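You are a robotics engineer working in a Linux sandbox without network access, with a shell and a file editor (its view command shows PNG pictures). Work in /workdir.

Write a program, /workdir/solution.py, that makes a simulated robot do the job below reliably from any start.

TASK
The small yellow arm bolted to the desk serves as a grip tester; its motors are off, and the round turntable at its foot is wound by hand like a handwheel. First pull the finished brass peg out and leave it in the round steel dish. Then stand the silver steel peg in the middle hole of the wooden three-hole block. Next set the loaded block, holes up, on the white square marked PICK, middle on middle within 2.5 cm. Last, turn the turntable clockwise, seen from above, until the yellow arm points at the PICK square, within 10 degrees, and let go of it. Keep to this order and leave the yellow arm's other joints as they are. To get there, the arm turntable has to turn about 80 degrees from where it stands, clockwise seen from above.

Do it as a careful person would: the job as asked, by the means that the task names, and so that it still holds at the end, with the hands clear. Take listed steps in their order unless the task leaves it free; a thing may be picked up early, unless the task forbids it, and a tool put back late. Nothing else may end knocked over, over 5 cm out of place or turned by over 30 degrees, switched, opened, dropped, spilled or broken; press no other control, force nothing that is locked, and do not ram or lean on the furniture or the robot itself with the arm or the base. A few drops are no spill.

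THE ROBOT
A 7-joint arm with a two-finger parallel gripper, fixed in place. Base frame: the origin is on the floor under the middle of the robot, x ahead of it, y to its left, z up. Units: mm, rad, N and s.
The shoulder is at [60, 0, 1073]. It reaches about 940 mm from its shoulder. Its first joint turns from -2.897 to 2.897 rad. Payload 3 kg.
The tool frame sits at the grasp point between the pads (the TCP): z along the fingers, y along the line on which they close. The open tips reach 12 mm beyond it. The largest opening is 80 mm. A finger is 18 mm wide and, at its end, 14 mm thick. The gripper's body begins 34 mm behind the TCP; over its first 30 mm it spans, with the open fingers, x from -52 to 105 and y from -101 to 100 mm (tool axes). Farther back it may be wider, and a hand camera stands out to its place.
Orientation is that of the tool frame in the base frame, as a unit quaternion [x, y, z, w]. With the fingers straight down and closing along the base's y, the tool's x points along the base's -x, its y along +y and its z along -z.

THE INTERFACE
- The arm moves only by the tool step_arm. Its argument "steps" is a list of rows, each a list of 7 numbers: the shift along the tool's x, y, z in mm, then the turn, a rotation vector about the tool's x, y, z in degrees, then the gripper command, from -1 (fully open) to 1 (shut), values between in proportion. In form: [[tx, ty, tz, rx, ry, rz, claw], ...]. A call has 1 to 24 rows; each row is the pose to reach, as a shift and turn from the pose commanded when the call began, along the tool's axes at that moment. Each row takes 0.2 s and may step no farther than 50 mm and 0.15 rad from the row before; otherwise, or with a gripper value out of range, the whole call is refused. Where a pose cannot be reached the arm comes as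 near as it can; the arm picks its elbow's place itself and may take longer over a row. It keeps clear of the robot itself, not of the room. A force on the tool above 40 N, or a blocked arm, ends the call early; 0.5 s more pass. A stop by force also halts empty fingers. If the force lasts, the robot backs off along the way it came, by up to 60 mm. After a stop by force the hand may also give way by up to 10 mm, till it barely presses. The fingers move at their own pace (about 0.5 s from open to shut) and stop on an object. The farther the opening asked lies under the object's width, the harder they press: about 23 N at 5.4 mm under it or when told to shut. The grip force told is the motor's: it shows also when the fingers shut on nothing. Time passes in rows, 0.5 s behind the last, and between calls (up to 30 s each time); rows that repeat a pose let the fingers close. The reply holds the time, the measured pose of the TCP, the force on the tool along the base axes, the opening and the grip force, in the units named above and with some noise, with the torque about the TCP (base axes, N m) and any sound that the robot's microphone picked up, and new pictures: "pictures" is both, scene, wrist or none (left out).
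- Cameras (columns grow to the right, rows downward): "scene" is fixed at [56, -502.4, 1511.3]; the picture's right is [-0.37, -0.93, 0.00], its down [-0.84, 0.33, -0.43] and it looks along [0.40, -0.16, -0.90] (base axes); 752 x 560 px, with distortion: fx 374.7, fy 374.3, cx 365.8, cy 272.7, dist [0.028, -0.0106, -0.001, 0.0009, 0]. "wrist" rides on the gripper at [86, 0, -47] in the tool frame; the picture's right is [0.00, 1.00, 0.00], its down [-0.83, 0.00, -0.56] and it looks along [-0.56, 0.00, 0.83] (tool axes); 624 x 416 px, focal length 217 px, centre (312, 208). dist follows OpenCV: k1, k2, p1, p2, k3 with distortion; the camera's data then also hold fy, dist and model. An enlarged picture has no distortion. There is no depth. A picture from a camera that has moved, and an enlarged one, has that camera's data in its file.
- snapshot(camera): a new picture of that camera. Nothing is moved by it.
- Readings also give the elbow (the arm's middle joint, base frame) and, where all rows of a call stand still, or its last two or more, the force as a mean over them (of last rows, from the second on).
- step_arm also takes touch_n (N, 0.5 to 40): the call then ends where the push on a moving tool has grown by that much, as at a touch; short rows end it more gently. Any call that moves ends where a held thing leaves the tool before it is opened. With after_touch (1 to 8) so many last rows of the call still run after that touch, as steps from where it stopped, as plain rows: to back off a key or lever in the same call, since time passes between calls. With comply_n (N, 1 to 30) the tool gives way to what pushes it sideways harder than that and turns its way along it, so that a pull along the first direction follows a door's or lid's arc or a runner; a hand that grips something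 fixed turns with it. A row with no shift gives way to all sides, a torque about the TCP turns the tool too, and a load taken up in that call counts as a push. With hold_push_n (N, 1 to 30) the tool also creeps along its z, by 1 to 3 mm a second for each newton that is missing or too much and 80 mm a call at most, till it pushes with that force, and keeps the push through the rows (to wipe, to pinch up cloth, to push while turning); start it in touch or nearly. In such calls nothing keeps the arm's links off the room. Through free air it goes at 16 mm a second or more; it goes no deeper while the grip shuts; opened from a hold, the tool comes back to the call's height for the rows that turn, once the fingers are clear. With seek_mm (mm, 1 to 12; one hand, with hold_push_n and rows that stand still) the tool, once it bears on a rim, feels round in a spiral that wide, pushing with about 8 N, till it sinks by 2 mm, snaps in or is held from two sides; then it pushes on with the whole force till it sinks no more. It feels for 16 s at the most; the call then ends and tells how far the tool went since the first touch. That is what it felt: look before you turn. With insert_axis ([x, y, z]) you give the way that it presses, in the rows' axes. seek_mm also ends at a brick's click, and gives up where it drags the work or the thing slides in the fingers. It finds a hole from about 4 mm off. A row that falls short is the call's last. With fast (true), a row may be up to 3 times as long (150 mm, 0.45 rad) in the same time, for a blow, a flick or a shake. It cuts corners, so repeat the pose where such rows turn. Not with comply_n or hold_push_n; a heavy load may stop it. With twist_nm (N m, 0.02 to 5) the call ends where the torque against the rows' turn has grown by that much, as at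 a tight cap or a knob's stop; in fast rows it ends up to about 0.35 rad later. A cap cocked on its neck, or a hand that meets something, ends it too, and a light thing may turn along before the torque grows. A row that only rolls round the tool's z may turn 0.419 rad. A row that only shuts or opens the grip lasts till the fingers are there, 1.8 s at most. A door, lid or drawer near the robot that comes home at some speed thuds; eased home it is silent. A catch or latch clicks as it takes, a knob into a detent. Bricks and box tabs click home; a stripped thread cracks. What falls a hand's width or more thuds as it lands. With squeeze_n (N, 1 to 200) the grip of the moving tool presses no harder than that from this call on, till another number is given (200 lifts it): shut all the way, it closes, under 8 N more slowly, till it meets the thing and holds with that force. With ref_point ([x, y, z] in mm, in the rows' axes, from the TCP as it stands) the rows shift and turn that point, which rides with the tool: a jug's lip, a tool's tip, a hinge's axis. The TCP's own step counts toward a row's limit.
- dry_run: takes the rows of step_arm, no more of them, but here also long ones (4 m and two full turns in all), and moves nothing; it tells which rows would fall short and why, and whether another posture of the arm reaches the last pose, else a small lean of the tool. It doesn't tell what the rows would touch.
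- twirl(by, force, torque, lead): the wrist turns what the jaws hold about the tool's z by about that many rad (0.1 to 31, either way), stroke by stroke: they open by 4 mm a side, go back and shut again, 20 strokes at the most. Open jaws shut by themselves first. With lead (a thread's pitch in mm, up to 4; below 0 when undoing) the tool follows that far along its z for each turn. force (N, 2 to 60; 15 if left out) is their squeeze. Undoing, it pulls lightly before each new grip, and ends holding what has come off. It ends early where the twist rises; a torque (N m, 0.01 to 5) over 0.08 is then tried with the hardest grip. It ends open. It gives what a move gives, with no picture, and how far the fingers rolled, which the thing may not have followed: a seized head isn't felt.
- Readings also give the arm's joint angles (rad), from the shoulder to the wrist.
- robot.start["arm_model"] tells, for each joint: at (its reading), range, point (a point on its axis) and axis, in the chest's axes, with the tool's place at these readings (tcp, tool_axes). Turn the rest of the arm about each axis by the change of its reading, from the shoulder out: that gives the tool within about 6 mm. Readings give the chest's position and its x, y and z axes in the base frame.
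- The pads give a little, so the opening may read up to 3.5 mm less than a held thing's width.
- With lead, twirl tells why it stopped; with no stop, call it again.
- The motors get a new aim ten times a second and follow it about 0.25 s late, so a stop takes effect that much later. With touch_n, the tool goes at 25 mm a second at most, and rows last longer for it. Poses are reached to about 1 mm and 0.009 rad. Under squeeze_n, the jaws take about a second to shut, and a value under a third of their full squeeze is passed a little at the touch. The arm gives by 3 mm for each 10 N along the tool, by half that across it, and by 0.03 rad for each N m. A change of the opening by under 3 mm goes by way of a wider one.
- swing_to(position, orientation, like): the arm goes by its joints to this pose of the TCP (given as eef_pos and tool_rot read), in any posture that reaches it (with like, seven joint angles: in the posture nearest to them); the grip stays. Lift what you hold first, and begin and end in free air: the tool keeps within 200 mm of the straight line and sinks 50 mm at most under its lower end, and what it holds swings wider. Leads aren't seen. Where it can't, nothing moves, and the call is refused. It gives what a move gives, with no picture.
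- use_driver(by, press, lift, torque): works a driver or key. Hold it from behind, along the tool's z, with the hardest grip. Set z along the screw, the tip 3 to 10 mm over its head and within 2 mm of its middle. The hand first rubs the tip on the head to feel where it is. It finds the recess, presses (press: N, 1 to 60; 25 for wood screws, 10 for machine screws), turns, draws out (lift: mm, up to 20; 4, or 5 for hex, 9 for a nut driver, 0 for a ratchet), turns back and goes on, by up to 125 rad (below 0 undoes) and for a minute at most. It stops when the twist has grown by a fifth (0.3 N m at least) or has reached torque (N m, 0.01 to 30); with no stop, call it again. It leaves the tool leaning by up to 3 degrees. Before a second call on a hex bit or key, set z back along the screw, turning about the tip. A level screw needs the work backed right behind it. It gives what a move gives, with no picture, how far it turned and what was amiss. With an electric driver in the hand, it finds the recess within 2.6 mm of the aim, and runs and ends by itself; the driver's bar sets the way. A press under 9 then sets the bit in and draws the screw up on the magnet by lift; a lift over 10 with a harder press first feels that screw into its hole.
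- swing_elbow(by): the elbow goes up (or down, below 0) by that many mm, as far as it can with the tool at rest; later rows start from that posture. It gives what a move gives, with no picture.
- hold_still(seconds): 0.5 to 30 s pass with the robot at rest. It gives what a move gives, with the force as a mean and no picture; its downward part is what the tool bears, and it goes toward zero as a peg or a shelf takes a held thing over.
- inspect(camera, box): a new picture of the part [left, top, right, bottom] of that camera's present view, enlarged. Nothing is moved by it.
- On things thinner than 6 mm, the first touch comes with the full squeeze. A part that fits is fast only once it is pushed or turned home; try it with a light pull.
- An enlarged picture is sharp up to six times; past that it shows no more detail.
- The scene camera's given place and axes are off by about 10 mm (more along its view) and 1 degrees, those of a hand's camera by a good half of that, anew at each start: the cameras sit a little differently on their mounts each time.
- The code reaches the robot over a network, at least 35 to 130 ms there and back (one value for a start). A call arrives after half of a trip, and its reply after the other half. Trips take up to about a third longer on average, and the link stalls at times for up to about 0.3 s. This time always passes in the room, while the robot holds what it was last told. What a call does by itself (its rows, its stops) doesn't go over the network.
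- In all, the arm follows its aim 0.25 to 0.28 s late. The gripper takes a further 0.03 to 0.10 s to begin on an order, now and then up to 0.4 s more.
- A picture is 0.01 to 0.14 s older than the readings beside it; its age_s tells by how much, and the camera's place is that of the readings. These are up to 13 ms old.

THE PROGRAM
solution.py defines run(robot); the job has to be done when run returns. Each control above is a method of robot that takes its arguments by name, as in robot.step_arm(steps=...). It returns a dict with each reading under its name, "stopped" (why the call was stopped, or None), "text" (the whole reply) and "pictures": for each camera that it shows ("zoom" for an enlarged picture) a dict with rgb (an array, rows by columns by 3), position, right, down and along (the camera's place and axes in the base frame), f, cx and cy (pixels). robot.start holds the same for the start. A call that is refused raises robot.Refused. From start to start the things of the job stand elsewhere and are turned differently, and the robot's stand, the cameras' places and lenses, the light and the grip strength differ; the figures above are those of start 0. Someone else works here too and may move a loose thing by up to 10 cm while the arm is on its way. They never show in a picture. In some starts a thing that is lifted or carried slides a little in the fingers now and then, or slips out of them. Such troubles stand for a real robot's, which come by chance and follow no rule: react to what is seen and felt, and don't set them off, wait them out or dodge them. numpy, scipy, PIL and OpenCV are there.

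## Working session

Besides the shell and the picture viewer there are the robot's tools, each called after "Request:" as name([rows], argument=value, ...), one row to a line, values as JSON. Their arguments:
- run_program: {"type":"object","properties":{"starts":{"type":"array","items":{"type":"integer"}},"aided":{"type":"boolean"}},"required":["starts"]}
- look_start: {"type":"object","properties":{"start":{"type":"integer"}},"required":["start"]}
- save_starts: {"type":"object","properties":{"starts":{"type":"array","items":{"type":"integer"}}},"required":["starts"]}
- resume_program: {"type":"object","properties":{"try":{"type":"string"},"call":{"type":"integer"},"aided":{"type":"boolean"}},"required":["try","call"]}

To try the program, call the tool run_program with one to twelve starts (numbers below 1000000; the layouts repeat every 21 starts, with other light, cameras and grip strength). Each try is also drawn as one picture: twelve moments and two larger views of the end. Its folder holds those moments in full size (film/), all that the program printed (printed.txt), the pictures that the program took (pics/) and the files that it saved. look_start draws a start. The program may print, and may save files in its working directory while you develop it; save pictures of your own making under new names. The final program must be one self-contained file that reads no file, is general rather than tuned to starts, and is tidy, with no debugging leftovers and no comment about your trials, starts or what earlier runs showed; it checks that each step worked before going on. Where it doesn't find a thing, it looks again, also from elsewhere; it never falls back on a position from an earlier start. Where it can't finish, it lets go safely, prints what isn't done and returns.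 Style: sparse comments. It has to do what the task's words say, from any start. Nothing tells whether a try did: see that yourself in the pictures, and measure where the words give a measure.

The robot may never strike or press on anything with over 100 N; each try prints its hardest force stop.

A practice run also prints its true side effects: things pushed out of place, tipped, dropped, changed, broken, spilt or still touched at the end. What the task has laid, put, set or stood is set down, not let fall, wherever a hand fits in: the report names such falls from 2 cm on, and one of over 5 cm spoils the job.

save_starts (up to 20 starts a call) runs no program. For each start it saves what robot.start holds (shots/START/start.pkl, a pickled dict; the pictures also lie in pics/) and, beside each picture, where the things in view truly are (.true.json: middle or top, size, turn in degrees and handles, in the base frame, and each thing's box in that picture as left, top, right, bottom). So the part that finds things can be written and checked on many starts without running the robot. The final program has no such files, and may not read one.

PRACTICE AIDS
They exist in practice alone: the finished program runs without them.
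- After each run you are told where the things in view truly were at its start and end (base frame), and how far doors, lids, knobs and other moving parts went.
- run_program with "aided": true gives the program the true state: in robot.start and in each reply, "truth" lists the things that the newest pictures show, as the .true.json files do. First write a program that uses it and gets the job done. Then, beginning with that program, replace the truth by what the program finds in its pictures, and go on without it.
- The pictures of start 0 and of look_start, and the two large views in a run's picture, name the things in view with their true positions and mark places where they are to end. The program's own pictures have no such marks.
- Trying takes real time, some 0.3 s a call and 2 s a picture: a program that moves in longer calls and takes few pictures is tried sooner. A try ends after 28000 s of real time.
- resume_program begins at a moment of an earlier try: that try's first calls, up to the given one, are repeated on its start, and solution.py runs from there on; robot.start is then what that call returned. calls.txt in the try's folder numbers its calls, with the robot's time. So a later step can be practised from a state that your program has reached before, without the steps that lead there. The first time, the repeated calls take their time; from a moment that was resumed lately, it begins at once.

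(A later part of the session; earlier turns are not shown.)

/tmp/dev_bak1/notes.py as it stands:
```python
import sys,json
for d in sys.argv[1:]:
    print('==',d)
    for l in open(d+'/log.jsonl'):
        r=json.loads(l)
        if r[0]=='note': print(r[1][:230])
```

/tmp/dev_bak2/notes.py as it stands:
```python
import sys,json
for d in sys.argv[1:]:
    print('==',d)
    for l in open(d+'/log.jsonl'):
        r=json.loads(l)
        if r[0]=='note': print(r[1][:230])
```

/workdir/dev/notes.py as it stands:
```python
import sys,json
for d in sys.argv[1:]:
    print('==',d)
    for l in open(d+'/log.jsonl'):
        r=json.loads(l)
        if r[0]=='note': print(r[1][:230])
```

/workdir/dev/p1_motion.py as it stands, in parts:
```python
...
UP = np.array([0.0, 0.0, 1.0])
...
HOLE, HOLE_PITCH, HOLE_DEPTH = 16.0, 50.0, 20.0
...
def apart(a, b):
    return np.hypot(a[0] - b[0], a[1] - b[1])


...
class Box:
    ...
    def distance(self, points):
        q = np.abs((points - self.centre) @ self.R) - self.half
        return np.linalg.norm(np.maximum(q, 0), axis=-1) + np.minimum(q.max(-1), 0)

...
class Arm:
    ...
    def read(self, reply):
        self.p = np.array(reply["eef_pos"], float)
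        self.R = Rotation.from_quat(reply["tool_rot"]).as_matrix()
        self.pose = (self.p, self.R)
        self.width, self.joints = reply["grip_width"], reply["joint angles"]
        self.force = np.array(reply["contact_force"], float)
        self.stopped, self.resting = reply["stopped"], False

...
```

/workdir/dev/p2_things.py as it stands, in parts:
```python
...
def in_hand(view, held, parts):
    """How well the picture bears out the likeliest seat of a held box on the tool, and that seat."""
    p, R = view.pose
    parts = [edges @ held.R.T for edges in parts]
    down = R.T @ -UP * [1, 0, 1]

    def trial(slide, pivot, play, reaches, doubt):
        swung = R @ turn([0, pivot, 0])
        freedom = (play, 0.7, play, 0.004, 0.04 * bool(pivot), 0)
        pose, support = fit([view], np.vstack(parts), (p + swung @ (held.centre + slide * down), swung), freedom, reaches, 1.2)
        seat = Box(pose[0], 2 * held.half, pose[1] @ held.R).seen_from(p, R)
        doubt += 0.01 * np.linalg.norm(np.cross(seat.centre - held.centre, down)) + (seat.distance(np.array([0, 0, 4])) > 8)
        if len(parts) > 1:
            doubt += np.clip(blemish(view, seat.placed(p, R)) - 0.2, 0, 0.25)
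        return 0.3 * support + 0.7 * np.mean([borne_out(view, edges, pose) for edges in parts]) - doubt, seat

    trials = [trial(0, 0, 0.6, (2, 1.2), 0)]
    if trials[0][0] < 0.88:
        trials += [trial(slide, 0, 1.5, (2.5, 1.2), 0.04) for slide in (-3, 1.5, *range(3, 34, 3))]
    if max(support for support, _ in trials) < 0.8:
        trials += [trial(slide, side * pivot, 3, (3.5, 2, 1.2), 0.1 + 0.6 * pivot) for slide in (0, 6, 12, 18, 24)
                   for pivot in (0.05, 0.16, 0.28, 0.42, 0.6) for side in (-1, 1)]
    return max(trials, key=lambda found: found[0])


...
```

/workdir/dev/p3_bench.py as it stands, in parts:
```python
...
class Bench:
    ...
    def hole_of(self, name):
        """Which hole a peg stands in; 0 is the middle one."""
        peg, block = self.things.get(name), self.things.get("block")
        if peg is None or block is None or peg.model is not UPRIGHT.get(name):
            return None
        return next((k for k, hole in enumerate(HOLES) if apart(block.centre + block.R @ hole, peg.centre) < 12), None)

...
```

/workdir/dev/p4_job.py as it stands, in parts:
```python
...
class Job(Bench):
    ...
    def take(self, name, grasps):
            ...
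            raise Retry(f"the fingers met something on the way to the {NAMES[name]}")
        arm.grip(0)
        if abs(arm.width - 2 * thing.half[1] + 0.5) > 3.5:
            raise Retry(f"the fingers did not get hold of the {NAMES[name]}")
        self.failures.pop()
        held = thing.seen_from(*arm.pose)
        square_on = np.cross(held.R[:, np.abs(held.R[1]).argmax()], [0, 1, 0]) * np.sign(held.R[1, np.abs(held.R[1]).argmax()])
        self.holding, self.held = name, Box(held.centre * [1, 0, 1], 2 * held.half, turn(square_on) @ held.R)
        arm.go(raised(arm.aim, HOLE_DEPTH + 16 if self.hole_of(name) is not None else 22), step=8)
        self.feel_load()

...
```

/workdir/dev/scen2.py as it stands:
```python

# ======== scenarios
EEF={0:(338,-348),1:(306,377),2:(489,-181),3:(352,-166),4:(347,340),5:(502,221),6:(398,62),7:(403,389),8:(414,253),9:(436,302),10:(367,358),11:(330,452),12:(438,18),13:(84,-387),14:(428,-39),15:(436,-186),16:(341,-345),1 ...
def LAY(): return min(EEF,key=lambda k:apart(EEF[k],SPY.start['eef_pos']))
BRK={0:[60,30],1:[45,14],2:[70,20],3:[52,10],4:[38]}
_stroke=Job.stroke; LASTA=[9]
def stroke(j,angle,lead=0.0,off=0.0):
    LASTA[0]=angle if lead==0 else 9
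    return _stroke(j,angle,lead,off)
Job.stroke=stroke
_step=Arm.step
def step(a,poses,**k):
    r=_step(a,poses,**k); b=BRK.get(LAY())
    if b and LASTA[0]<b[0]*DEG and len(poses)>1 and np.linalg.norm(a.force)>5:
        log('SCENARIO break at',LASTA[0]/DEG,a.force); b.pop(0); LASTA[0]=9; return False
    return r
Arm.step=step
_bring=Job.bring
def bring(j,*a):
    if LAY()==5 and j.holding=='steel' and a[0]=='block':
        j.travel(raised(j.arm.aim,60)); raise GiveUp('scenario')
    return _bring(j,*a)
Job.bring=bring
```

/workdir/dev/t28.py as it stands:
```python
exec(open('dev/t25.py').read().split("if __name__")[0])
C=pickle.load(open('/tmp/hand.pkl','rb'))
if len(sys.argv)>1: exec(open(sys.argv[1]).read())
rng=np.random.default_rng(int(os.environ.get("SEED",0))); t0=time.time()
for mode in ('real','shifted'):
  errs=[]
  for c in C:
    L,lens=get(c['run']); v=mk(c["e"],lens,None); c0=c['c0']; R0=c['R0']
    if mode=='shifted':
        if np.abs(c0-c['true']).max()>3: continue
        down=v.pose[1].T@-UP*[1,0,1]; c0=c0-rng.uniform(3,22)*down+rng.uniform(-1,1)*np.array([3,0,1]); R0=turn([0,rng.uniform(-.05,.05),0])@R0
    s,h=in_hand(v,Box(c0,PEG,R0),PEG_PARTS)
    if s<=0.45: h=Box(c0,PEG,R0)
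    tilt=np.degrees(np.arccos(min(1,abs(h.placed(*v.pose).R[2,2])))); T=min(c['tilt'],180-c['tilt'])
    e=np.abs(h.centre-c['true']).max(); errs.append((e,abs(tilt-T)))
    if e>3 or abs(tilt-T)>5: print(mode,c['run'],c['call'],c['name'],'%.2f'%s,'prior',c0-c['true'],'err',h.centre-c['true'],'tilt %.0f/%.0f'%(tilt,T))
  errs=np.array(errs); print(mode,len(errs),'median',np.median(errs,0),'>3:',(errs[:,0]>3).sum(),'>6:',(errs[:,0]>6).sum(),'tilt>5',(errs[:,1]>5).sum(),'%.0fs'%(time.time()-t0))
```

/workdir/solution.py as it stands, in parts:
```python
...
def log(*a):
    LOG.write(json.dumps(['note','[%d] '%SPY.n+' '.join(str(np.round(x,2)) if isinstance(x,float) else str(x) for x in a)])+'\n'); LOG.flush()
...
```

Request:
run_program(starts=[63,64,65,66,67,68], aided=true)

```text
start 63: the program ran to its end; ended at 226 s after 175 calls; force stops 0; side effects: none; picture: runs/019_start63/film.png
truly, at the start (base frame, mm): brass peg middle [173.0, -763.0, 796.0], turned 180.0 degrees; steel parts dish middle [312.0, -752.0, 777.0], turned 18.0 degrees; steel peg middle [260.0, -540.0, 790.0], turned 180.0 degrees; peg hole b top [123.0, -763.0, 766.0], turned 180.0 degrees; peg block middle [123.0, -763.0, 773.0], turned 180.0 degrees; pick sticker top [30.0, -670.0, 760.0], turned 180.0 degrees; arm turntable middle [30.0, -900.0, 852.0], turned to 80.0 degrees (shut 0.0, open 90.0); test cube middle [-142.0, -563.0, 772.0], turned -175.0 degrees; test cube middle [-70.0, -555.0, 772.0], turned 171.0 degrees; test cube middle [-214.0, -555.0, 772.0], turned -161.0 degrees; test cube middle [-286.0, -563.0, 772.0], turned -147.0 degrees; left gripper jaw middle [-178.0, -836.0, 924.0], slid to 0.0 (shut 0.0, open 21.0); arm wrist link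 middle [-183.0, -862.0, 963.0], turned to 90.0 degrees (shut 0.0, open 90.0); forearm link middle [-129.0, -872.0, 998.0], turned to 55.0 degrees (shut 0.0, open 120.0); cross screwdriver middle [-430.0, -575.0, 775.0], turned -176.0 degrees; right gripper jaw middle [-188.0, -889.0, 924.0], slid to 0.0 (shut 0.0, open 21.0)
truly, at the end (base frame, mm): brass peg middle [299.0, -773.0, 778.0], turned -164.0 degrees; steel parts dish middle [307.0, -755.0, 777.0], turned 21.0 degrees; steel peg middle [30.0, -672.0, 796.0], turned 180.0 degrees; peg hole b top [31.0, -671.0, 766.0], turned 180.0 degrees; peg block middle [31.0, -671.0, 773.0], turned 180.0 degrees; pick sticker top [30.0, -670.0, 760.0], turned 180.0 degrees; arm turntable middle [30.0, -900.0, 852.0], turned to 2.3 degrees (shut 0.0, open 90.0); forearm link middle [23.0, -738.0, 997.0], turned to 55.3 degrees (shut 0.0, open 120.0); arm wrist link middle [21.0, -684.0, 962.0], turned to 90.0 degrees (shut 0.0, open 90.0); right gripper jaw middle [-6.0, -685.0, 922.0], slid to 0.0 (shut 0.0, open 21.0); left gripper jaw middle [48.0, -683.0, 922.0], slid to 0.0 (shut 0.0, open 21.0); upper arm link middle [27.0, -849.0, 948.0], turned to 35.2 degrees (shut 0.0, open 85.0); test cube middle [-142.0, -563.0, 772.0], turned -175.0 degrees; test cube middle [-70.0, -555.0, 772.0], turned 171.0 degrees; test cube middle [-214.0, -555.0, 772.0], turned -161.0 degrees; test cube middle [-286.0, -563.0, 772.0], turned -147.0 degrees
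truly, parts that move: arm turntable turns from 0 (shut) to 90 (open) degrees: 80 at the start, 2.3 to 80 on the way, 2.3 at the end; left gripper jaw slides from 0 (shut) to 21 (open) mm: 0 at the start, 0 to 0 on the way, 0 at the end; arm wrist link turns from 0 (shut) to 90 (open) degrees: 90 at the start, 90 to 90 on the way, 90 at the end; forearm link turns from 0 (shut) to 120 (open) degrees: 55 at the start, 55 to 55.3 on the way, 55.3 at the end; right gripper jaw slides from 0 (shut) to 21 (open) mm: 0 at the start, 0 to 0 on the way, 0 at the end; emergency stop knob slides from 0 (shut) to 7 (open) mm: 0 at the start, 0 to 0 on the way, 0 at the end; upper arm link turns from 0 (shut) to 85 (open) degrees: 35 at the start, 35 to 35.2 on the way, 35.2 at the end; bench scale tare button slides from 0 (shut) to 2 (open) mm: -0 at the start, -0 to -0 on the way, -0 at the end
Done.

start 64: the program ran to its end; ended at 195 s after 169 calls; force stops 0; side effects: none; picture: runs/019_start64/film.png
truly, at the start (base frame, mm): brass peg middle [487.0, 298.0, 796.0], turned -90.0 degrees; steel parts dish middle [758.0, 325.0, 777.0], turned -90.0 degrees; steel peg middle [540.0, 310.0, 790.0], turned -90.0 degrees; peg hole b top [487.0, 248.0, 766.0], turned -90.0 degrees; peg block middle [487.0, 248.0, 773.0], turned -90.0 degrees; pick sticker top [670.0, 80.0, 760.0], turned -90.0 degrees; arm turntable middle [900.0, 80.0, 852.0], turned to 80.0 degrees (shut 0.0, open 90.0); test cube middle [555.0, -20.0, 772.0], turned -99.0 degrees; test cube middle [563.0, -92.0, 772.0], turned -85.0 degrees; test cube middle [555.0, -164.0, 772.0], turned -71.0 degrees; test cube middle [563.0, -236.0, 772.0], turned -57.0 degrees; emergency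 stop knob middle [640.0, 330.0, 836.0], slid to 0.0 (shut 0.0, open 7.0); left gripper jaw middle [836.0, -128.0, 924.0], slid to 0.0 (shut 0.0, open 21.0)
truly, at the end (base frame, mm): brass peg middle [756.0, 327.0, 778.0], turned -150.0 degrees; steel parts dish middle [758.0, 325.0, 777.0], turned -90.0 degrees; steel peg middle [671.0, 82.0, 796.0], turned -90.0 degrees; peg hole b top [671.0, 81.0, 766.0], turned -90.0 degrees; peg block middle [671.0, 81.0, 773.0], turned -90.0 degrees; pick sticker top [670.0, 80.0, 760.0], turned -90.0 degrees; arm turntable middle [900.0, 80.0, 852.0], turned to 2.5 degrees (shut 0.0, open 90.0); forearm link middle [738.0, 73.0, 997.0], turned to 55.3 degrees (shut 0.0, open 120.0); arm wrist link middle [684.0, 71.0, 962.0], turned to 90.0 degrees (shut 0.0, open 90.0); right gripper jaw middle [686.0, 44.0, 922.0], slid to 0.0 (shut 0.0, open 21.0); upper arm link middle [849.0, 78.0, 948.0], turned to 35.2 degrees (shut 0.0, open 85.0); left gripper jaw middle [683.0, 98.0, 922.0], slid to 0.0 (shut 0.0, open 21.0); test cube middle [563.0, -92.0, 772.0], turned -85.0 degrees; test cube middle [555.0, -20.0, 772.0], turned -99.0 degrees; test cube middle [555.0, -164.0, 772.0], turned -71.0 degrees; test cube middle [563.0, -236.0, 772.0], turned -57.0 degrees
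truly, parts that move: arm turntable turns from 0 (shut) to 90 (open) degrees: 80 at the start, 2.5 to 80 on the way, 2.5 at the end; emergency stop knob slides from 0 (shut) to 7 (open) mm: 0 at the start, 0 to 0 on the way, 0 at the end; left gripper jaw slides from 0 (shut) to 21 (open) mm: 0 at the start, 0 to 0 on the way, 0 at the end; forearm link turns from 0 (shut) to 120 (open) degrees: 55 at the start, 55 to 55.3 on the way, 55.3 at the end; arm wrist link turns from 0 (shut) to 90 (open) degrees: 90 at the start, 90 to 90 on the way, 90 at the end; upper arm link turns from 0 (shut) to 85 (open) degrees: 35 at the start, 35 to 35.2 on the way, 35.2 at the end; right gripper jaw slides from 0 (shut) to 21 (open) mm: 0 at the start, 0 to 0 on the way, 0 at the end; bench scale tare button slides from 0 (shut) to 2 (open) mm: -0 at the start, -0 to -0 on the way, -0 at the end
Done.

start 65: the program ran to its end; ended at 293 s after 234 calls; force stops 0; side effects: none; picture: runs/019_start65/film.png
truly, at the start (base frame, mm): brass peg middle [524.0, 193.0, 796.0], turned -90.0 degrees; steel parts dish middle [728.0, 256.0, 777.0], turned 161.0 degrees; steel peg middle [540.0, 310.0, 790.0], turned -90.0 degrees; peg hole b top [524.0, 143.0, 766.0], turned -90.0 degrees; peg block middle [524.0, 143.0, 773.0], turned -90.0 degrees; pick sticker top [670.0, 80.0, 760.0], turned -90.0 degrees; arm turntable middle [900.0, 80.0, 852.0], turned to 80.0 degrees (shut 0.0, open 90.0); emergency stop knob middle [640.0, 330.0, 836.0], slid to 0.0 (shut 0.0, open 7.0)
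truly, at the end (base frame, mm): brass peg middle [724.0, 260.0, 778.0], turned 45.0 degrees; steel parts dish middle [728.0, 256.0, 777.0], turned 161.0 degrees; steel peg middle [670.0, 81.0, 796.0], turned -89.0 degrees; peg hole b top [670.0, 81.0, 766.0], turned -90.0 degrees; peg block middle [670.0, 81.0, 773.0], turned -90.0 degrees; pick sticker top [670.0, 80.0, 760.0], turned -90.0 degrees; arm turntable middle [900.0, 80.0, 852.0], turned to 1.5 degrees (shut 0.0, open 90.0); arm wrist link middle [684.0, 74.0, 962.0], turned to 90.0 degrees (shut 0.0, open 90.0); forearm link middle [738.0, 75.0, 997.0], turned to 55.3 degrees (shut 0.0, open 120.0); right gripper jaw middle [685.0, 47.0, 922.0], slid to 0.0 (shut 0.0, open 21.0); left gripper jaw middle [684.0, 101.0, 922.0], slid to 0.0 (shut 0.0, open 21.0); upper arm link middle [849.0, 78.0, 948.0], turned to 35.2 degrees (shut 0.0, open 85.0); test cube middle [563.0, -92.0, 772.0], turned -85.0 degrees; test cube middle [555.0, -20.0, 772.0], turned -99.0 degrees; test cube middle [555.0, -164.0, 772.0], turned -71.0 degrees; test cube middle [563.0, -236.0, 772.0], turned -57.0 degrees
truly, parts that move: arm turntable turns from 0 (shut) to 90 (open) degrees: 80 at the start, 1.5 to 80 on the way, 1.5 at the end; emergency stop knob slides from 0 (shut) to 7 (open) mm: 0 at the start, 0 to 0 on the way, 0 at the end; forearm link turns from 0 (shut) to 120 (open) degrees: 55 at the start, 55 to 55.3 on the way, 55.3 at the end; upper arm link turns from 0 (shut) to 85 (open) degrees: 35 at the start, 35 to 35.2 on the way, 35.2 at the end; left gripper jaw slides from 0 (shut) to 21 (open) mm: 0 at the start, 0 to 0 on the way, 0 at the end; arm wrist link turns from 0 (shut) to 90 (open) degrees: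 90 at the start, 90 to 90 on the way, 90 at the end; bench scale tare button slides from 0 (shut) to 2 (open) mm: -0 at the start, -0 to -0 on the way, -0 at the end; right gripper jaw slides from 0 (shut) to 21 (open) mm: 0 at the start, 0 to 0 on the way, 0 at the end
Looking again: the brass peg has left the fingers.
Done.

start 66: the program ran to its end; ended at 300 s after 225 calls; force stops 0; side effects: none; picture: runs/019_start66/film.png
truly, at the start (base frame, mm): brass peg middle [521.0, 149.0, 796.0], turned -90.0 degrees; steel parts dish middle [741.0, 302.0, 777.0], turned 10.0 degrees; steel peg middle [540.0, 310.0, 790.0], turned -90.0 degrees; peg hole b top [521.0, 99.0, 766.0], turned -90.0 degrees; peg block middle [521.0, 99.0, 773.0], turned -90.0 degrees; pick sticker top [670.0, 80.0, 760.0], turned -90.0 degrees; arm turntable middle [900.0, 80.0, 852.0], turned to 80.0 degrees (shut 0.0, open 90.0); emergency stop knob middle [640.0, 330.0, 836.0], slid to 0.0 (shut 0.0, open 7.0)
truly, at the end (base frame, mm): brass peg middle [739.0, 309.0, 778.0], turned 30.0 degrees; steel parts dish middle [741.0, 302.0, 777.0], turned 10.0 degrees; steel peg middle [669.0, 80.0, 796.0], turned -89.0 degrees; peg hole b top [670.0, 80.0, 766.0], turned -90.0 degrees; peg block middle [670.0, 80.0, 773.0], turned -90.0 degrees; pick sticker top [670.0, 80.0, 760.0], turned -90.0 degrees; arm turntable middle [900.0, 80.0, 852.0], turned to 2.8 degrees (shut 0.0, open 90.0); arm wrist link middle [684.0, 69.0, 962.0], turned to 90.0 degrees (shut 0.0, open 90.0); forearm link middle [738.0, 72.0, 997.0], turned to 55.3 degrees (shut 0.0, open 120.0); right gripper jaw middle [686.0, 43.0, 922.0], slid to 0.0 (shut 0.0, open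 21.0); left gripper jaw middle [683.0, 96.0, 922.0], slid to 0.0 (shut 0.0, open 21.0); upper arm link middle [849.0, 77.0, 948.0], turned to 35.2 degrees (shut 0.0, open 85.0); test cube middle [563.0, -92.0, 772.0], turned -85.0 degrees; test cube middle [555.0, -20.0, 772.0], turned -99.0 degrees; test cube middle [555.0, -164.0, 772.0], turned -71.0 degrees; test cube middle [563.0, -236.0, 772.0], turned -57.0 degrees
truly, parts that move: arm turntable turns from 0 (shut) to 90 (open) degrees: 80 at the start, 2.8 to 80 on the way, 2.8 at the end; emergency stop knob slides from 0 (shut) to 7 (open) mm: 0 at the start, 0 to 0 on the way, 0 at the end; forearm link turns from 0 (shut) to 120 (open) degrees: 55 at the start, 55 to 55.3 on the way, 55.3 at the end; upper arm link turns from 0 (shut) to 85 (open) degrees: 35 at the start, 35 to 35.2 on the way, 35.2 at the end; left gripper jaw slides from 0 (shut) to 21 (open) mm: 0 at the start, 0 to 0 on the way, 0 at the end; arm wrist link turns from 0 (shut) to 90 (open) degrees: 90 at the start, 90 to 90 on the way, 90 at the end; right gripper jaw slides from 0 (shut) to 21 (open) mm: 0 at the start, 0 to 0 on the way, 0 at the end; bench scale tare button slides from 0 (shut) to 2 (open) mm: -0 at the start, -0 to -0 on the way, -0 at the end
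Looking again: the block has left the fingers.
Done.

start 67: the program ran to its end; ended at 214 s after 179 calls; force stops 0; side effects: none; picture: runs/019_start67/film.png
truly, at the start (base frame, mm): brass peg middle [781.0, 220.0, 796.0], turned -90.0 degrees; steel parts dish middle [753.0, 340.0, 777.0], turned 179.0 degrees; steel peg middle [540.0, 360.0, 790.0], turned -90.0 degrees; peg hole b top [781.0, 170.0, 766.0], turned -90.0 degrees; peg block middle [781.0, 170.0, 773.0], turned -90.0 degrees; pick sticker top [670.0, 130.0, 760.0], turned -90.0 degrees; arm turntable middle [900.0, 130.0, 852.0], turned to 80.0 degrees (shut 0.0, open 90.0); test cube middle [555.0, 30.0, 772.0], turned -99.0 degrees; test cube middle [563.0, -42.0, 772.0], turned -85.0 degrees; test cube middle [555.0, -114.0, 772.0], turned -71.0 degrees; left gripper jaw middle [836.0, -78.0, 924.0], slid to 0.0 (shut 0.0, open 21.0); test cube middle [563.0, -186.0, 772.0], turned -57.0 degrees; forearm link middle [872.0, -29.0, 998.0], turned to 55.0 degrees (shut 0.0, open 120.0); arm wrist link middle [862.0, -83.0, 963.0], turned to 90.0 degrees (shut 0.0, open 90.0); upper arm link middle [891.0, 80.0, 948.0], turned to 35.0 degrees (shut 0.0, open 85.0); right gripper jaw middle [889.0, -88.0, 924.0], slid to 0.0 (shut 0.0, open 21.0)
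truly, at the end (base frame, mm): brass peg middle [754.0, 340.0, 778.0], turned -151.0 degrees; steel parts dish middle [753.0, 340.0, 777.0], turned 179.0 degrees; steel peg middle [671.0, 132.0, 796.0], turned -88.0 degrees; peg hole b top [670.0, 132.0, 766.0], turned -90.0 degrees; peg block middle [670.0, 132.0, 773.0], turned -90.0 degrees; pick sticker top [670.0, 130.0, 760.0], turned -90.0 degrees; arm turntable middle [900.0, 130.0, 852.0], turned to 1.3 degrees (shut 0.0, open 90.0); forearm link middle [738.0, 126.0, 997.0], turned to 55.3 degrees (shut 0.0, open 120.0); arm wrist link middle [684.0, 125.0, 962.0], turned to 90.0 degrees (shut 0.0, open 90.0); right gripper jaw middle [685.0, 98.0, 922.0], slid to 0.0 (shut 0.0, open 21.0); upper arm link middle [849.0, 129.0, 948.0], turned to 35.2 degrees (shut 0.0, open 85.0); left gripper jaw middle [684.0, 152.0, 922.0], slid to 0.0 (shut 0.0, open 21.0); test cube middle [555.0, 30.0, 772.0], turned -99.0 degrees; test cube middle [563.0, -42.0, 772.0], turned -85.0 degrees; test cube middle [555.0, -114.0, 772.0], turned -71.0 degrees; test cube middle [563.0, -186.0, 772.0], turned -57.0 degrees
truly, parts that move: arm turntable turns from 0 (shut) to 90 (open) degrees: 80 at the start, 1.3 to 80 on the way, 1.3 at the end; left gripper jaw slides from 0 (shut) to 21 (open) mm: 0 at the start, 0 to 0 on the way, 0 at the end; forearm link turns from 0 (shut) to 120 (open) degrees: 55 at the start, 55 to 55.3 on the way, 55.3 at the end; arm wrist link turns from 0 (shut) to 90 (open) degrees: 90 at the start, 90 to 90 on the way, 90 at the end; upper arm link turns from 0 (shut) to 85 (open) degrees: 35 at the start, 35 to 35.2 on the way, 35.2 at the end; right gripper jaw slides from 0 (shut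) to 21 (open) mm: 0 at the start, 0 to 0 on the way, 0 at the end; emergency stop knob slides from 0 (shut) to 7 (open) mm: 0 at the start, 0 to 0 on the way, 0 at the end; bench scale tare button slides from 0 (shut) to 2 (open) mm: -0 at the start, -0 to -0 on the way, -0 at the end
Done.

start 68: the program ran to its end; ended at 213 s after 170 calls; force stops 0; side effects: none; picture: runs/019_start68/film.png
truly, at the start (base frame, mm): brass peg middle [677.0, 55.0, 796.0], turned -90.0 degrees; steel parts dish middle [786.0, 279.0, 777.0], turned -91.0 degrees; steel peg middle [590.0, 360.0, 790.0], turned -90.0 degrees; peg hole b top [677.0, 5.0, 766.0], turned -90.0 degrees; peg block middle [677.0, 5.0, 773.0], turned -90.0 degrees; pick sticker top [720.0, 130.0, 760.0], turned -90.0 degrees; arm turntable middle [950.0, 130.0, 852.0], turned to 80.0 degrees (shut 0.0, open 90.0); test cube middle [605.0, 30.0, 772.0], turned -99.0 degrees; test cube middle [613.0, -42.0, 772.0], turned -85.0 degrees; test cube middle [605.0, -114.0, 772.0], turned -71.0 degrees; test cube middle [613.0, -186.0, 772.0], turned -57.0 degrees
truly, at the end (base frame, mm): brass peg middle [787.0, 286.0, 778.0], turned -71.0 degrees; steel parts dish middle [786.0, 279.0, 777.0], turned -91.0 degrees; steel peg middle [720.0, 130.0, 796.0], turned -89.0 degrees; peg hole b top [719.0, 129.0, 766.0], turned -90.0 degrees; peg block middle [719.0, 129.0, 773.0], turned -90.0 degrees; pick sticker top [720.0, 130.0, 760.0], turned -90.0 degrees; arm turntable middle [950.0, 130.0, 852.0], turned to 1.5 degrees (shut 0.0, open 90.0); forearm link middle [788.0, 126.0, 997.0], turned to 55.3 degrees (shut 0.0, open 120.0); arm wrist link middle [734.0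, 124.0, 962.0], turned to 90.0 degrees (shut 0.0, open 90.0); right gripper jaw middle [735.0, 97.0, 922.0], slid to 0.0 (shut 0.0, open 21.0); upper arm link middle [899.0, 128.0, 948.0], turned to 35.2 degrees (shut 0.0, open 85.0); left gripper jaw middle [734.0, 151.0, 922.0], slid to 0.0 (shut 0.0, open 21.0); test cube middle [605.0, 30.0, 772.0], turned -99.0 degrees; test cube middle [613.0, -42.0, 772.0], turned -85.0 degrees; test cube middle [605.0, -114.0, 772.0], turned -71.0 degrees; test cube middle [613.0, -186.0, 772.0], turned -57.0 degrees
truly, parts that move: arm turntable turns from 0 (shut) to 90 (open) degrees: 80 at the start, 1.5 to 80 on the way, 1.5 at the end; forearm link turns from 0 (shut) to 120 (open) degrees: 55 at the start, 55 to 55.3 on the way, 55.3 at the end; left gripper jaw slides from 0 (shut) to 21 (open) mm: 0 at the start, 0 to 0 on the way, 0 at the end; arm wrist link turns from 0 (shut) to 90 (open) degrees: 90 at the start, 90 to 90 on the way, 90 at the end; upper arm link turns from 0 (shut) to 85 (open) degrees: 35 at the start, 35 to 35.2 on the way, 35.2 at the end; emergency stop knob slides from 0 (shut) to 7 (open) mm: 0 at the start, 0 to 0 on the way, 0 at the end; right gripper jaw slides from 0 (shut) to 21 (open) mm: 0 at the start, 0 to 0 on the way, 0 at the end; bench scale tare button slides from 0 (shut) to 2 (open) mm: -0 at the start, -0 to -0 on the way, -0 at the end
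Done.
```

```bash
cd /workdir; for d in runs/019_start*; do echo == $d; python3 dev/notes.py $d | grep -E "SCEN|!!|STOPPED|MOVED|GLANCE|set_down|drag|look_about|free_hand|unwind|wind" | cut -c1-170; done; ls runs/019_start63; tail -5 solution.py; head -c 600 runs/019_start68/calls.txt
```

```text
== runs/019_start63
[58] MOVED steel parts dish [312.0, -752.0, 777.0] -> [307.0, -755.0, 777.0] 21.0 0
[139] >> wind
== runs/019_start64
[133] >> wind
== runs/019_start65
[48] !! move_brass Retry('the brass peg has left the fingers')
[48] >> free_hand
[64] >> look_about brass
[90]   GLANCE moved dish [729.8 255.8 777. ] -> [711.8 257.8 777. ]  err [-16.2   1.8] yaw -0.0 sc 0.59
[113]   GLANCE moved dish [711.8 257.8 777. ] -> [725.8 259.8 777. ]  err [-2.2  3.8] yaw -0.0 sc 0.59
[197] >> wind
== runs/019_start66
[104] >> unwind
[121] STOPPED stopped in row 1: the held thing left the tool; the commanded pose is now the measured one [0.3, 0.4, -0.2]
[124] !! move_block Retry('the block has left the fingers')
[124] >> free_hand
[139] >> look_about block
[187] >> wind
== runs/019_start67
[143] >> wind
== runs/019_start68
[134] >> wind
calls.txt
film
film.png
log.jsonl
pics
printed.txt
solution.py
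stock175.json
stock20.json
stock32.json
def bring(j,*a):
    if LAY()==5 and j.holding=='steel' and a[0]=='block':
        j.travel(raised(j.arm.aim,60)); raise GiveUp('scenario')
    return _bring(j,*a)
Job.bring=bring
1 1.7 s swing_to
2 2.5 s step_arm
3 3.3 s step_arm
4 3.4 s snapshot
5 3.9 s inspect
6 6.1 s step_arm
7 7.7 s step_arm
8 8.5 s step_arm
9 8.6 s snapshot
10 8.8 s inspect
11 11.9 s step_arm
12 12.8 s step_arm
13 12.9 s snapshot
14 13.0 s inspect
15 17.9 s step_arm
16 19.1 s step_arm
17 19.9 s step_arm
18 20.0 s snapshot
19 20.2 s inspect
20 27.2 s dry_run
21 31.8 s step_arm
22 32.6 s step_arm
23 32.7 s inspect
24 33.2 s dry_run
25 36.8 s step_arm
26 37.7 s step_arm
27 37.8 s inspect
28 38.3 s dry_run
29 41.7 s step_arm
30 42.5 s step_arm
31 42.6 s inspect
32 49.7 s dry_run
33 51.4 s step_arm
34 
```

```bash
cd /workdir; wc -l runs/019_start68/solution.py; tail -3 runs/019_start68/solution.py; cat dev/build.sh; python3 - <<'EOF'
import json
for s in range(63,69):
    for l in open(f'runs/019_start{s}/log.jsonl'):
        e=json.loads(l)
        if e[0]!='note': print(s,e[3]['eef_pos']); break
EOF
python3 dev/notes.py runs/019_start63 | sed -n 1,70p | cut -c1-170
```

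```text
1691 runs/019_start68/solution.py
        j.travel(raised(j.arm.aim,60)); raise GiveUp('scenario')
    return _bring(j,*a)
Job.bring=bring
#!/bin/bash
cd /workdir/dev; cat p1_motion.py p2_core.py p2_things.py p3_bench.py p4_job.py > /workdir/solution.py
[ -n "$1" ] && cat tail.py >> /workdir/solution.py
[ "$1" = scen ] && cat scen.py >> /workdir/solution.py
[ "$1" = scen2 ] && cat scen2.py >> /workdir/solution.py
python3 -m py_compile /workdir/solution.py && wc -l /workdir/solution.py
63 [-106.6, -439.1, 1129.9]
64 [530.1, 4.1, 1129.9]
65 [401.7, 323.2, 1129.6]
66 [296.3, 406.4, 1129.8]
67 [530.2, 6.8, 1129.9]
68 [529.6, -12.2, 1130.1]
== runs/019_start63
[20]   heading agreement 0.47
[20] stock 11.7s clutter 2081 theta 81.39 80.0 pick [-0.3  0.3  0. ] mount [ 1.4 -0.5  0.7]
[20]      foot plate  err [-1.8  0.9] yaw 0.0 sc 0.66 []
[20]      stop button  err [-2.3 -1.7] yaw 0.0 sc 0.89 [0.89, 0.33]
[20]      block  err [-1.3  1.3] yaw -0.3 sc 0.76 [0.76]
[20]      dish  err [-6.3 -1.7] yaw -0.0 sc 0.58 [0.58, 0.45]
[20]      brass  err [-1.3  1.1  0. ] yaw -0.3 sc 0.71 [0.71, 0.39, 0.35]
[20]      steel  err [-0.3  0.3  0. ] yaw 15.0 sc 0.75 [0.75, 0.61, 0.56, 0.55]
[32]   heading agreement 0.46
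[32] stock 10.1s clutter 2179 theta 81.53 80.0 pick [-0.4  0.2  0. ] mount [-0.7  0.   0. ]
[32]      foot plate  err [-0.5  0.4] yaw 0.0 sc 0.68 []
[32]      stop button  err [-2.4  2.2] yaw 0.0 sc 0.89 [0.89, 0.32]
[32]      block  err [-1.4  1.2] yaw -0.3 sc 0.75 [0.75]
[32]      dish  err [-2.4 -1.8] yaw -0.0 sc 0.59 [0.59, 0.46]
[32]      brass  err [-1.4  1.   0. ] yaw -0.3 sc 0.71 [0.71, 0.39, 0.36]
[32]      steel  err [-0.4  0.2  0. ] yaw 0.0 sc 0.83 [0.83, 0.6, 0.57, 0.48]
[32] >> move_brass
[37]   measure brass True  err [-0.2  0.1  0. ] yaw -2.0 sc 0.96 col 0.71 shown 1.00
[38]   choose 1.6s cost 12 of 14 [ 172.8 -762.9  816. ] head -2 tilt 30 32
[43]   measure brass True  err [-0.9  0.2  0. ] yaw -0.9 sc 0.98 col 0.95 shown 1.00
[46]   feel False [ -0.   -0.  -32.9] went [ -1.1   0.1 -32.8] z 816.1
[50]   in_hand 0.45 [ 3.2  0.1 20.5] [  0.2 -11.5   0. ]
[50]   held [ 8.8 -0.  18.2] tilt 0.2 true [19.7  0.4 37.5] 1
[51]   choose 6.5s cost 22 of 27 [ 316.8 -741.3  809.6] head 60 tilt 20
[54]   in_hand 0.37 [-0.5  0.   0.7] [-0.1  0.   0. ]
[54]   held [ 8.8 -0.  18.2] tilt 50.3 true [20.2  0.  38.3] 50
[56]   measure dish True  err [-1.6  0.1] yaw -0.0 sc 0.76 col 0.52 shown 0.52
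[58] MOVED steel parts dish [312.0, -752.0, 777.0] -> [307.0, -755.0, 777.0] 21.0 0
[58]   feel True [ -0.   -0.  -20.2] went [ -0.1  -0.2 -16.6] z 803.2
[61]   choose 0.5s cost 21 of 6 [ 305.  -762.5  904.3] head 60 tilt 8
[65]   measure brass True lying err [0.1 0.3 0. ] yaw 44.2 sc 1.00 col 0.99 shown 0.69
[65] >> move_steel
[70]   measure steel True  err [-0.  -0.4  0. ] yaw 1.0 sc 0.93 col 1.00 shown 1.00
[71]   choose 1.2s cost 0 of 40 [ 260.  -540.4  797. ] head -89 tilt 0 32
[76]   measure steel True  err [0.1 0.5 0. ] yaw 0.3 sc 0.97 col 0.99 shown 1.00
[80]   feel False [ -0.   -0.  -34.1] went [ -0.4   0.4 -34.1] z 797.0
[84]   in_hand 0.85 [-0.9 -0.   0.1] [-0.2  0.   0. ]
[84]   held [-0.2  0.   7.1] tilt 0.1 true [-1.4  0.4  7.4] 0
[85]   choose 2.3s cost 36 of 4 [ 121.6 -761.6  823.1] head -90 tilt 0
[88]   in_hand 0.92 [-0.7 -0.2  0.1] [-0. -0.  0.]
[88]   held [-0.2  0.   7.1] tilt 0.3 true [-0.6 -0.2  7. ] 0
[90]   measure block True  err [-0.4  0.3] yaw 0.1 sc 0.86 col 0.77 shown 0.89
[93]   in_hand 0.87 [-0.8  0.   0.4] [-0.1  0.  -0. ]
[93]   held [-0.2  0.   7.1] tilt 0.1 true [-1.2 -0.   6.9] 0
[93]   foot shift [-0.4  0.1 -0. ]
[93]   measure block True  err [-0.4  0.5] yaw 0.2 sc 0.87 col 0.52 shown 0.44
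[98]   feel False [ -0.   -0.  -14.1] went [  0.1   0.5 -15.4] z 812.8
[99]   feel True [ -0.   -0.  -17.7] went [-0.6 -1.3 -9.6] z 803.2
[106]   measure steel True  err [0.4 0.2 0. ] yaw 0.4 sc 0.99 col 1.00 shown 1.00
[106] >> move_block
[111]   measure block True  err [-0.3 -0.3] yaw 0.1 sc 0.89 col 0.53 shown 0.44
[112]   choose 1.3s cost 22 of 30 [ 166.7 -762.2  777. ] head 0 tilt 0 72
[116]   measure block True  err [-0.8 -0. ] yaw 0.0 sc 0.95 col 0.34 shown 0.34
[120]   feel False [ -0.   -0.  -26.4] went [ -0.9  -0.8 -26.2] z 777.2
[124]   in_hand 0.94 [0.  0.7 0.9] [ 0. -0. -0.]
[124]   held [43.5  0.   4. ] tilt 0.3 true [43.2  0.1  4.4] 0
[125]   choose 1.1s cost 0 of 20 [  73.1 -669.7  777.1] head 0 tilt 0
[128]   in_hand 0.93 [0.  0.7 1.2] [ 0. -0. -0.]
[128]   held [43.5  0.   4. ] tilt 0.1 true [43.3 -0.1  4.5] 0
[131]   feel True [ -0.   -0.  -19.8] went [ 0.4 -1.7 -9.4] z 777.5
[138]   measure block True  err [-0.2  0.4] yaw -0.3 sc 0.89 col 0.36 shown 0.44
[139]   measure steel True  err [0.2 0.8 0. ] yaw 0.0 sc 0.95 col 1.00 shown 1.00
[139] >> wind
[143]   feel False [ -3.9 -32.4 -10.5] went [ -2.8 -31.9 -10.6] z 845.9
[162] >> survey
[175]   heading agreement 0.35
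[175] stock 5.3s clutter 1958 theta 2.03 2.3 pick [-0.4  0.2  0. ] mount [-0.7  0.   0. ]
[175]      foot plate  err [-0.5  0.4] yaw 0.0 sc 0.68 []
[175]      stop button  err [-2.4  2.2] yaw 0.0 sc 0.89 [0.93]
```

```bash
cd /workdir; cat dev/show.py; python3 dev/show.py runs/019_start63 2 620 43 50 54 56; python3 dev/notes.py runs/019_start65 | sed -n 16,75p | cut -c1-170
```

```text
import sys; sys.path.insert(0,'dev')
from data import *; from sheet import sheet
d=sys.argv[1]; L=load(d); fs=[]
for a in sys.argv[4:]:
    lo,hi=(a.split('-')+[a])[:2]; fs+=[e['file'] for e in L if int(lo)<=e['call']<=int(hi)]
print(len(fs)); sheet(fs,'/tmp/a.png',int(sys.argv[2]),int(sys.argv[3]))
4
[32]      brass  err [ 1.9 -3.2  0. ] yaw -0.1 sc 0.65 [0.65, 0.41, 0.4, 0.32]
[32]      steel  err [-0.2 -0.2  0. ] yaw 0.0 sc 0.85 [0.85, 0.57, 0.56, 0.55]
[32] >> move_brass
[37]   measure brass True  err [-0.3 -0.2  0. ] yaw -0.2 sc 0.97 col 0.91 shown 1.00
[38]   choose 1.0s cost 0 of 18 [523.7 192.8 816. ] head 180 tilt 36 32
[43]   measure brass True  err [ 0.8 -0.3  0. ] yaw -0.7 sc 1.00 col 0.91 shown 1.00
[46]   feel False [ -0.   -0.  -33.6] went [ -0.5   1.3 -33.7] z 815.9
[48] !! move_brass Retry('the brass peg has left the fingers')
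[48] >> free_hand
[50] >> survey
[64]   heading agreement 0.48
[64] stock 4.8s clutter 2148 theta 81.51 80.0 pick [-0.2 -0.2  0. ] mount [ 5.9 -1.2  6.7]
[64]      foot plate  err [-0.5 -0.3] yaw 0.0 sc 0.66 []
[64]      stop button  err [ 1.8 -2.2] yaw 0.0 sc 0.86 [0.9]
[64]      block  err [ 1.8 -3.2] yaw -0.1 sc 0.58 [0.65]
[64]      dish  err [ 1.8 -0.2] yaw -0.0 sc 0.78 [0.85, 0.46]
[64]      steel  err [-0.2 -0.2  0. ] yaw 0.0 sc 0.85 [0.66, 0.56, 0.5, 0.48]
[64]      brass  err [ 1.9 -4.2  0. ] yaw -0.1 sc 0.73 [0.73, 0.51, 0.51, 0.49]
[64] >> move_brass
[64] >> look_about brass
[86]   measure brass False  err [ 0.8 -1.2  0. ] yaw 0.4 sc 0.84 col 0.23 shown 1.00
[90]   GLANCE moved dish [729.8 255.8 777. ] -> [711.8 257.8 777. ]  err [-16.2   1.8] yaw -0.0 sc 0.59
[91]   measure brass True  err [ 0.2 -0.5  0. ] yaw 3.5 sc 0.95 col 0.70 shown 1.00
[92]   choose 0.8s cost 0 of 18 [524.2 193.5 816. ] head 183 tilt 36 32
[96]   measure brass True  err [ 1.  -0.8  0. ] yaw -0.4 sc 0.97 col 0.94 shown 1.00
[98]   feel False [ -0.   -0.  -35.4] went [  0.4  -0.4 -35.8] z 815.6
[102]   in_hand 0.96 [-0.5  0.   0.6] [0. 0. 0.]
[102]   held [10.9  0.  16.5] tilt 0.2 true [10.4  0.3 17.2] 0
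[103]   choose 2.0s cost 4 of 57 [726.8 249.1 799.9] head -30 tilt 28
[107]   in_hand 0.84 [-1.5 -0.5  0.8] [ 0. -0. -0.]
[107]   held [10.9  0.  16.5] tilt 64.1 true [10.2 -0.3 16.6] 64
[109]   measure dish False  err [-17.7  -1.1] yaw 0.0 sc 0.38 col 0.31 shown 0.41
[113]   GLANCE moved dish [711.8 257.8 777. ] -> [725.8 259.8 777. ]  err [-2.2  3.8] yaw -0.0 sc 0.59
[114]   measure dish True  err [-1.5  0.9] yaw -0.0 sc 0.84 col 0.55 shown 0.41
[115]   choose 2.4s cost 5 of 51 [738.7 244.7 799.9] head -45 tilt 28
[118]   in_hand 0.98 [-1.   0.1  0.5] [-0. -0. -0.]
[118]   held [10.9  0.  16.5] tilt 63.9 true [ 9.8  0.2 16.6] 64
[120]   measure dish True  err [-0.3  0.5] yaw -0.0 sc 0.88 col 0.57 shown 0.41
[122]   feel True [ -0.   -0.  -18.7] went [-0.4 -0.3 -8. ] z 800.6
[129]   measure brass True leaning 74/90 err [-4.9 -4.5 10.2] yaw 100.1 sc 0.91 col 0.79 shown 1.00
[129] >> move_steel
[134]   measure steel True  err [-0.3 -0.3  0. ] yaw 0.4 sc 0.90 col 1.00 shown 1.00
[135]   choose 1.1s cost 0 of 36 [539.7 309.7 797. ] head 0 tilt 0 32
[139]   measure steel True  err [-0.9 -0.1  0. ] yaw -0.5 sc 0.96 col 1.00 shown 0.88
[142]   feel False [ -0.   -0.  -33.7] went [  1.    0.2 -32.4] z 798.3
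[146]   in_hand 0.79 [-2.4 -0.3  1.1] [-0.  0.  0.]
[146]   held [1.4 0.  8.3] tilt 0.2 true [-0.2  0.3  7.8] 0
[147]   choose 7.1s cost 31 of 4 [527.1 139.8 824.3] head -0 tilt 0
[150]   in_hand 0.93 [-1.   0.4  0. ] [ 0.2 -0.   0. ]
[150]   held [1.4 0.  8.3] tilt 0.3 true [ 0.2 -0.2  8. ] 0
[152]   measure block True  err [-0.6 -0.1] yaw -0.1 sc 0.88 col 0.79 shown 0.84
[155]   in_hand 0.86 [-1.3 -0.   0.1] [ 0.2  0.  -0. ]
[155]   held [1.4 0.  8.3] tilt 0.4 true [-0.3  0.3  8.3] 0
[155]   foot shift [-1.3 -0.1  0. ]
[155]   measure block True  err [-0.7 -0.2] yaw -0.2 sc 0.85 col 0.60 shown 0.44
[158]   feel False [ -0.   -0.  -13.4] went [  0.2   0.3 -13.9] z 814.8
[159]   feel True [ -0.   -0.  -18.5] went [  0.5  -0.4 -10.5] z 804.3
[166]   measure steel True  err [-0.6 -0.3  0. ] yaw 0.1 sc 1.00 col 0.99 shown 1.00
[166] >> move_block
[171]   measure block True  err [-0.3 -0.2] yaw -0.0 sc 0.91 col 0.38 shown 0.44
```

View /tmp/a.png

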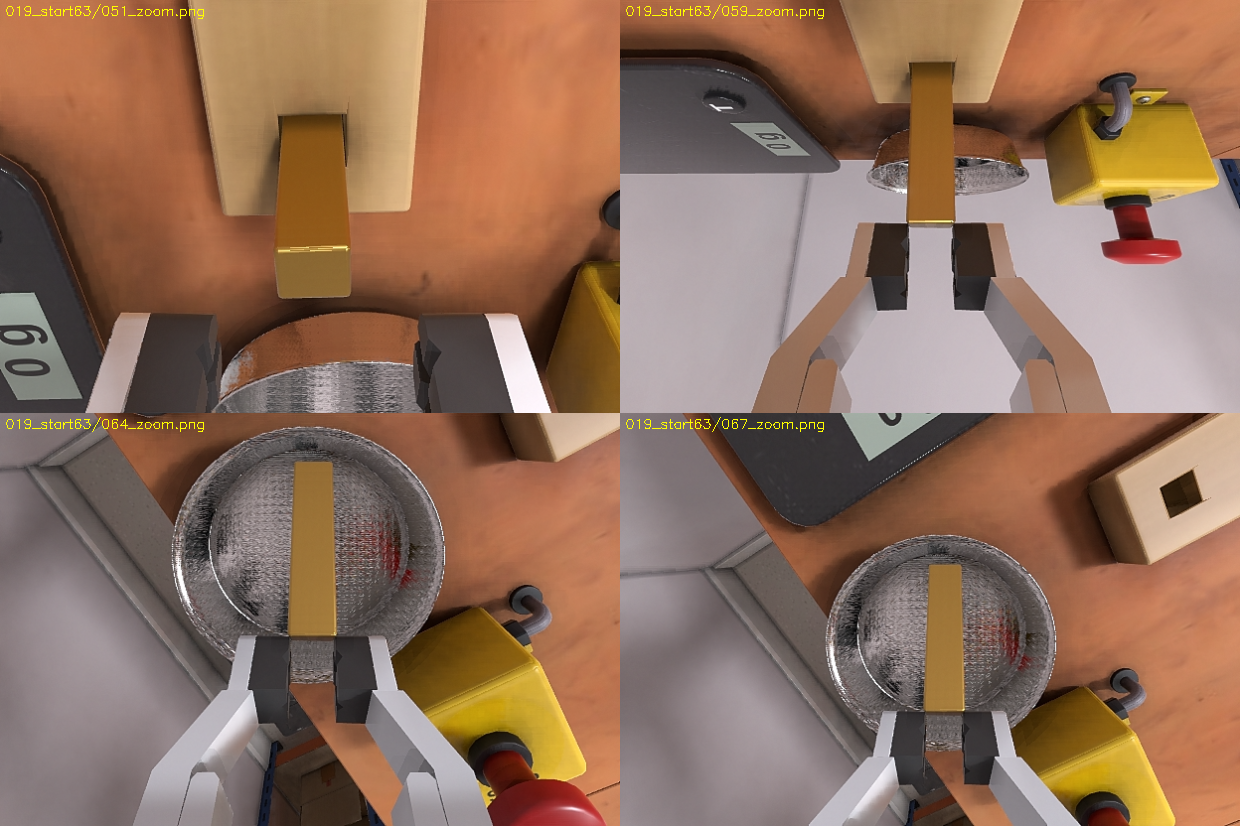

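```bash
cd /workdir; cat > /tmp/e.py <<'EOF'
import sys
sys.path.insert(0,'dev'); from sub import sub
sub('dev/p2_things.py',[("(seat.distance(np.array([0, 0, 4])) > 8)","(seat.distance(np.array([0, 0, 9])) > 7)")])
s=open('dev/scen2.py').read().split('\n')
s[2]="BR={0:(173,-763),1:(487,298),2:(524,193),3:(521,149),4:(781,220),5:(677,55)}"
s[3]="def LAY(): return min(BR,key=lambda k:apart(BR[k],[t for t in SPY.start['truth'] if t['name']=='brass peg'][0]['centre']))"
open('dev/scen2.py','w').write('\n'.join(s))
EOF
python3 /tmp/e.py; dev/build.sh scen2; cat dev/mkhand.py; python3 dev/mkhand.py; cat > /tmp/f.py <<'EOF'
C=[c for c in C if c['run'] in('019_start63','017_start45')]
EOF
python3 dev/t28.py /tmp/f.py
```

```text
1691 /workdir/solution.py
exec(open('dev/t25.py').read().split("if __name__")[0])
out=[]
for d in sorted(glob.glob('runs/01[35-9]_start*')+glob.glob('runs/0[2-9]*_start*')):
    if not os.path.exists(d+'/log.jsonl'): continue
    raw=[json.loads(l) for l in open(d+'/log.jsonl')]
    if not any(r[0]=='note' and 'in_hand' in r[1] for r in raw) or not any(r[0]!='note' and r[4] for r in raw): continue
    L,lens=get(d[5:]); prior=None; last=None; prev=None
    for r in raw:
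        if r[0]=='step_arm':
            o=r[3]; p=np.array(o['eef_pos']); R=Rotation.from_quat(o['tool_rot']).as_matrix()
            if last is not None and last['grip_width']>20 and 9<o['grip_width']<16 and o['gripper_force']>8:
                n=min((k for k in ('brass peg','steel peg') if k in r[4]),key=lambda k:np.linalg.norm(r[4][k]['centre']-p)); t=r[4][n]
                ax=UP if t['tilt']%180<3 else np.cross(R[:,1],UP) if abs(t['tilt']-90)<3 else None
                prior=None
                if ax is not None:
                    a=(ax@R)*[1,0,1]; a/=np.linalg.norm(a); y=np.array([0,1.,0])
                    prior=(n,((t['centre']-p)@R)*[1,0,1],np.c_[np.cross(y,a),y,a])
            if o['grip_width']>20 or o['grip_width']<9: prior=None
            last=o
        if r[0]=='note' and 'in_hand' in r[1] and prior:
            c=int(r[1][1:r[1].index(']')]); e=[e for e in L if e['call']==c][0]; t=e['truth'][prior[0]]; p,R=pose_of(e)
            out.append(dict(run=d[5:],call=c,name=prior[0],c0=prior[1],R0=prior[2],true=(t['centre']-p)@R,tilt=t['tilt'],e=e))
pickle.dump(out,open('/tmp/hand.pkl','wb')); print(len(out))
269
real 019_start63 50 brass peg 0.45 prior [-10.84  -0.37 -19.38] err [-10.84  -0.37 -19.38] tilt 0/1
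real 019_start63 54 brass peg 0.37 prior [-11.35  -0.05 -20.17] err [-11.35  -0.05 -20.17] tilt 50/50
real 19 median [0.56 0.2 ] >3: 2 >6: 2 tilt>5 0 41s
shifted 017_start45 85 steel peg 0.69 prior [  2.42  -0.   -19.93] err [ -3.51   0.41 -18.65] tilt 6/0
shifted 17 median [1.14 1.32] >3: 1 >6: 1 tilt>5 1 91s
```

```bash
cd /workdir; cat > /tmp/e.py <<'EOF'
import sys
sys.path.insert(0,'dev'); from sub import sub
sub('dev/p2_things.py',[("""    down = R.T @ -UP * [1, 0, 1]

    def trial(slide, pivot, play, reaches, doubt):
""","""    down = R.T @ -UP * [1, 0, 1]
    lengthwise = held.R[:, 2] * np.sign(held.R[:, 2] @ held.centre)

    def trial(way, slide, pivot, play, reaches, doubt):
"""),
("(held.centre + slide * down), swung)","(held.centre + slide * way), swung)"),
("np.cross(seat.centre - held.centre, down))","np.cross(seat.centre - held.centre, way))"),
("""    trials = [trial(0, 0, 0.6, (2, 1.2), 0)]
    if trials[0][0] < 0.88:
        trials += [trial(slide, 0, 1.5, (2.5, 1.2), 0.04) for slide in (-3, 1.5, *range(3, 34, 3))]
    if max(support for support, _ in trials) < 0.8:
        trials += [trial(slide, side * pivot,""","""    trials = [trial(down, 0, 0, 0.6, (2, 1.2), 0)]
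    if trials[0][0] < 0.88:
        trials += [trial(down, slide, 0, 1.5, (2.5, 1.2), 0.04) for slide in (-3, 1.5, *range(3, 34, 3))]
    if max(support for support, _ in trials) < 0.8 and lengthwise @ down < 0.98:
        trials += [trial(lengthwise, slide, 0, 1.5, (2.5, 1.2), 0.08) for slide in range(3, 28, 3)]
    if max(support for support, _ in trials) < 0.8:
        trials += [trial(down, slide, side * pivot,""")])
sub('dev/p4_job.py',[("HOLE_DEPTH + 16 if self.hole_of(name) is not None else 22","24 + HOLE_DEPTH * (self.hole_of(name) is not None)")])
EOF
python3 /tmp/e.py; dev/build.sh scen2; cat > /tmp/f.py <<'EOF'
C=[c for c in C if c['run'][:3] in('019','018')]
EOF
sed -i "s/for mode in ('real','shifted'):/for mode in os.environ.get('MODES','real,shifted').split(','):/" dev/t28.py; MODES=real python3 dev/t28.py
```

```text
1694 /workdir/solution.py
real 016_start11 82 steel peg 0.63 prior [ -7.04   0.1  -20.79] err [-3.96  0.11  3.08] tilt 6/5
real 018_start53 81 steel peg 0.70 prior [-0.1  -0.42 -0.4 ] err [ 1.08 -0.57  3.48] tilt 0/0
real 019_start63 50 brass peg 0.45 prior [-10.84  -0.37 -19.38] err [-10.84  -0.37 -19.38] tilt 0/1
real 269 median [0.61 0.18] >3: 3 >6: 1 tilt>5 0 235s
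```

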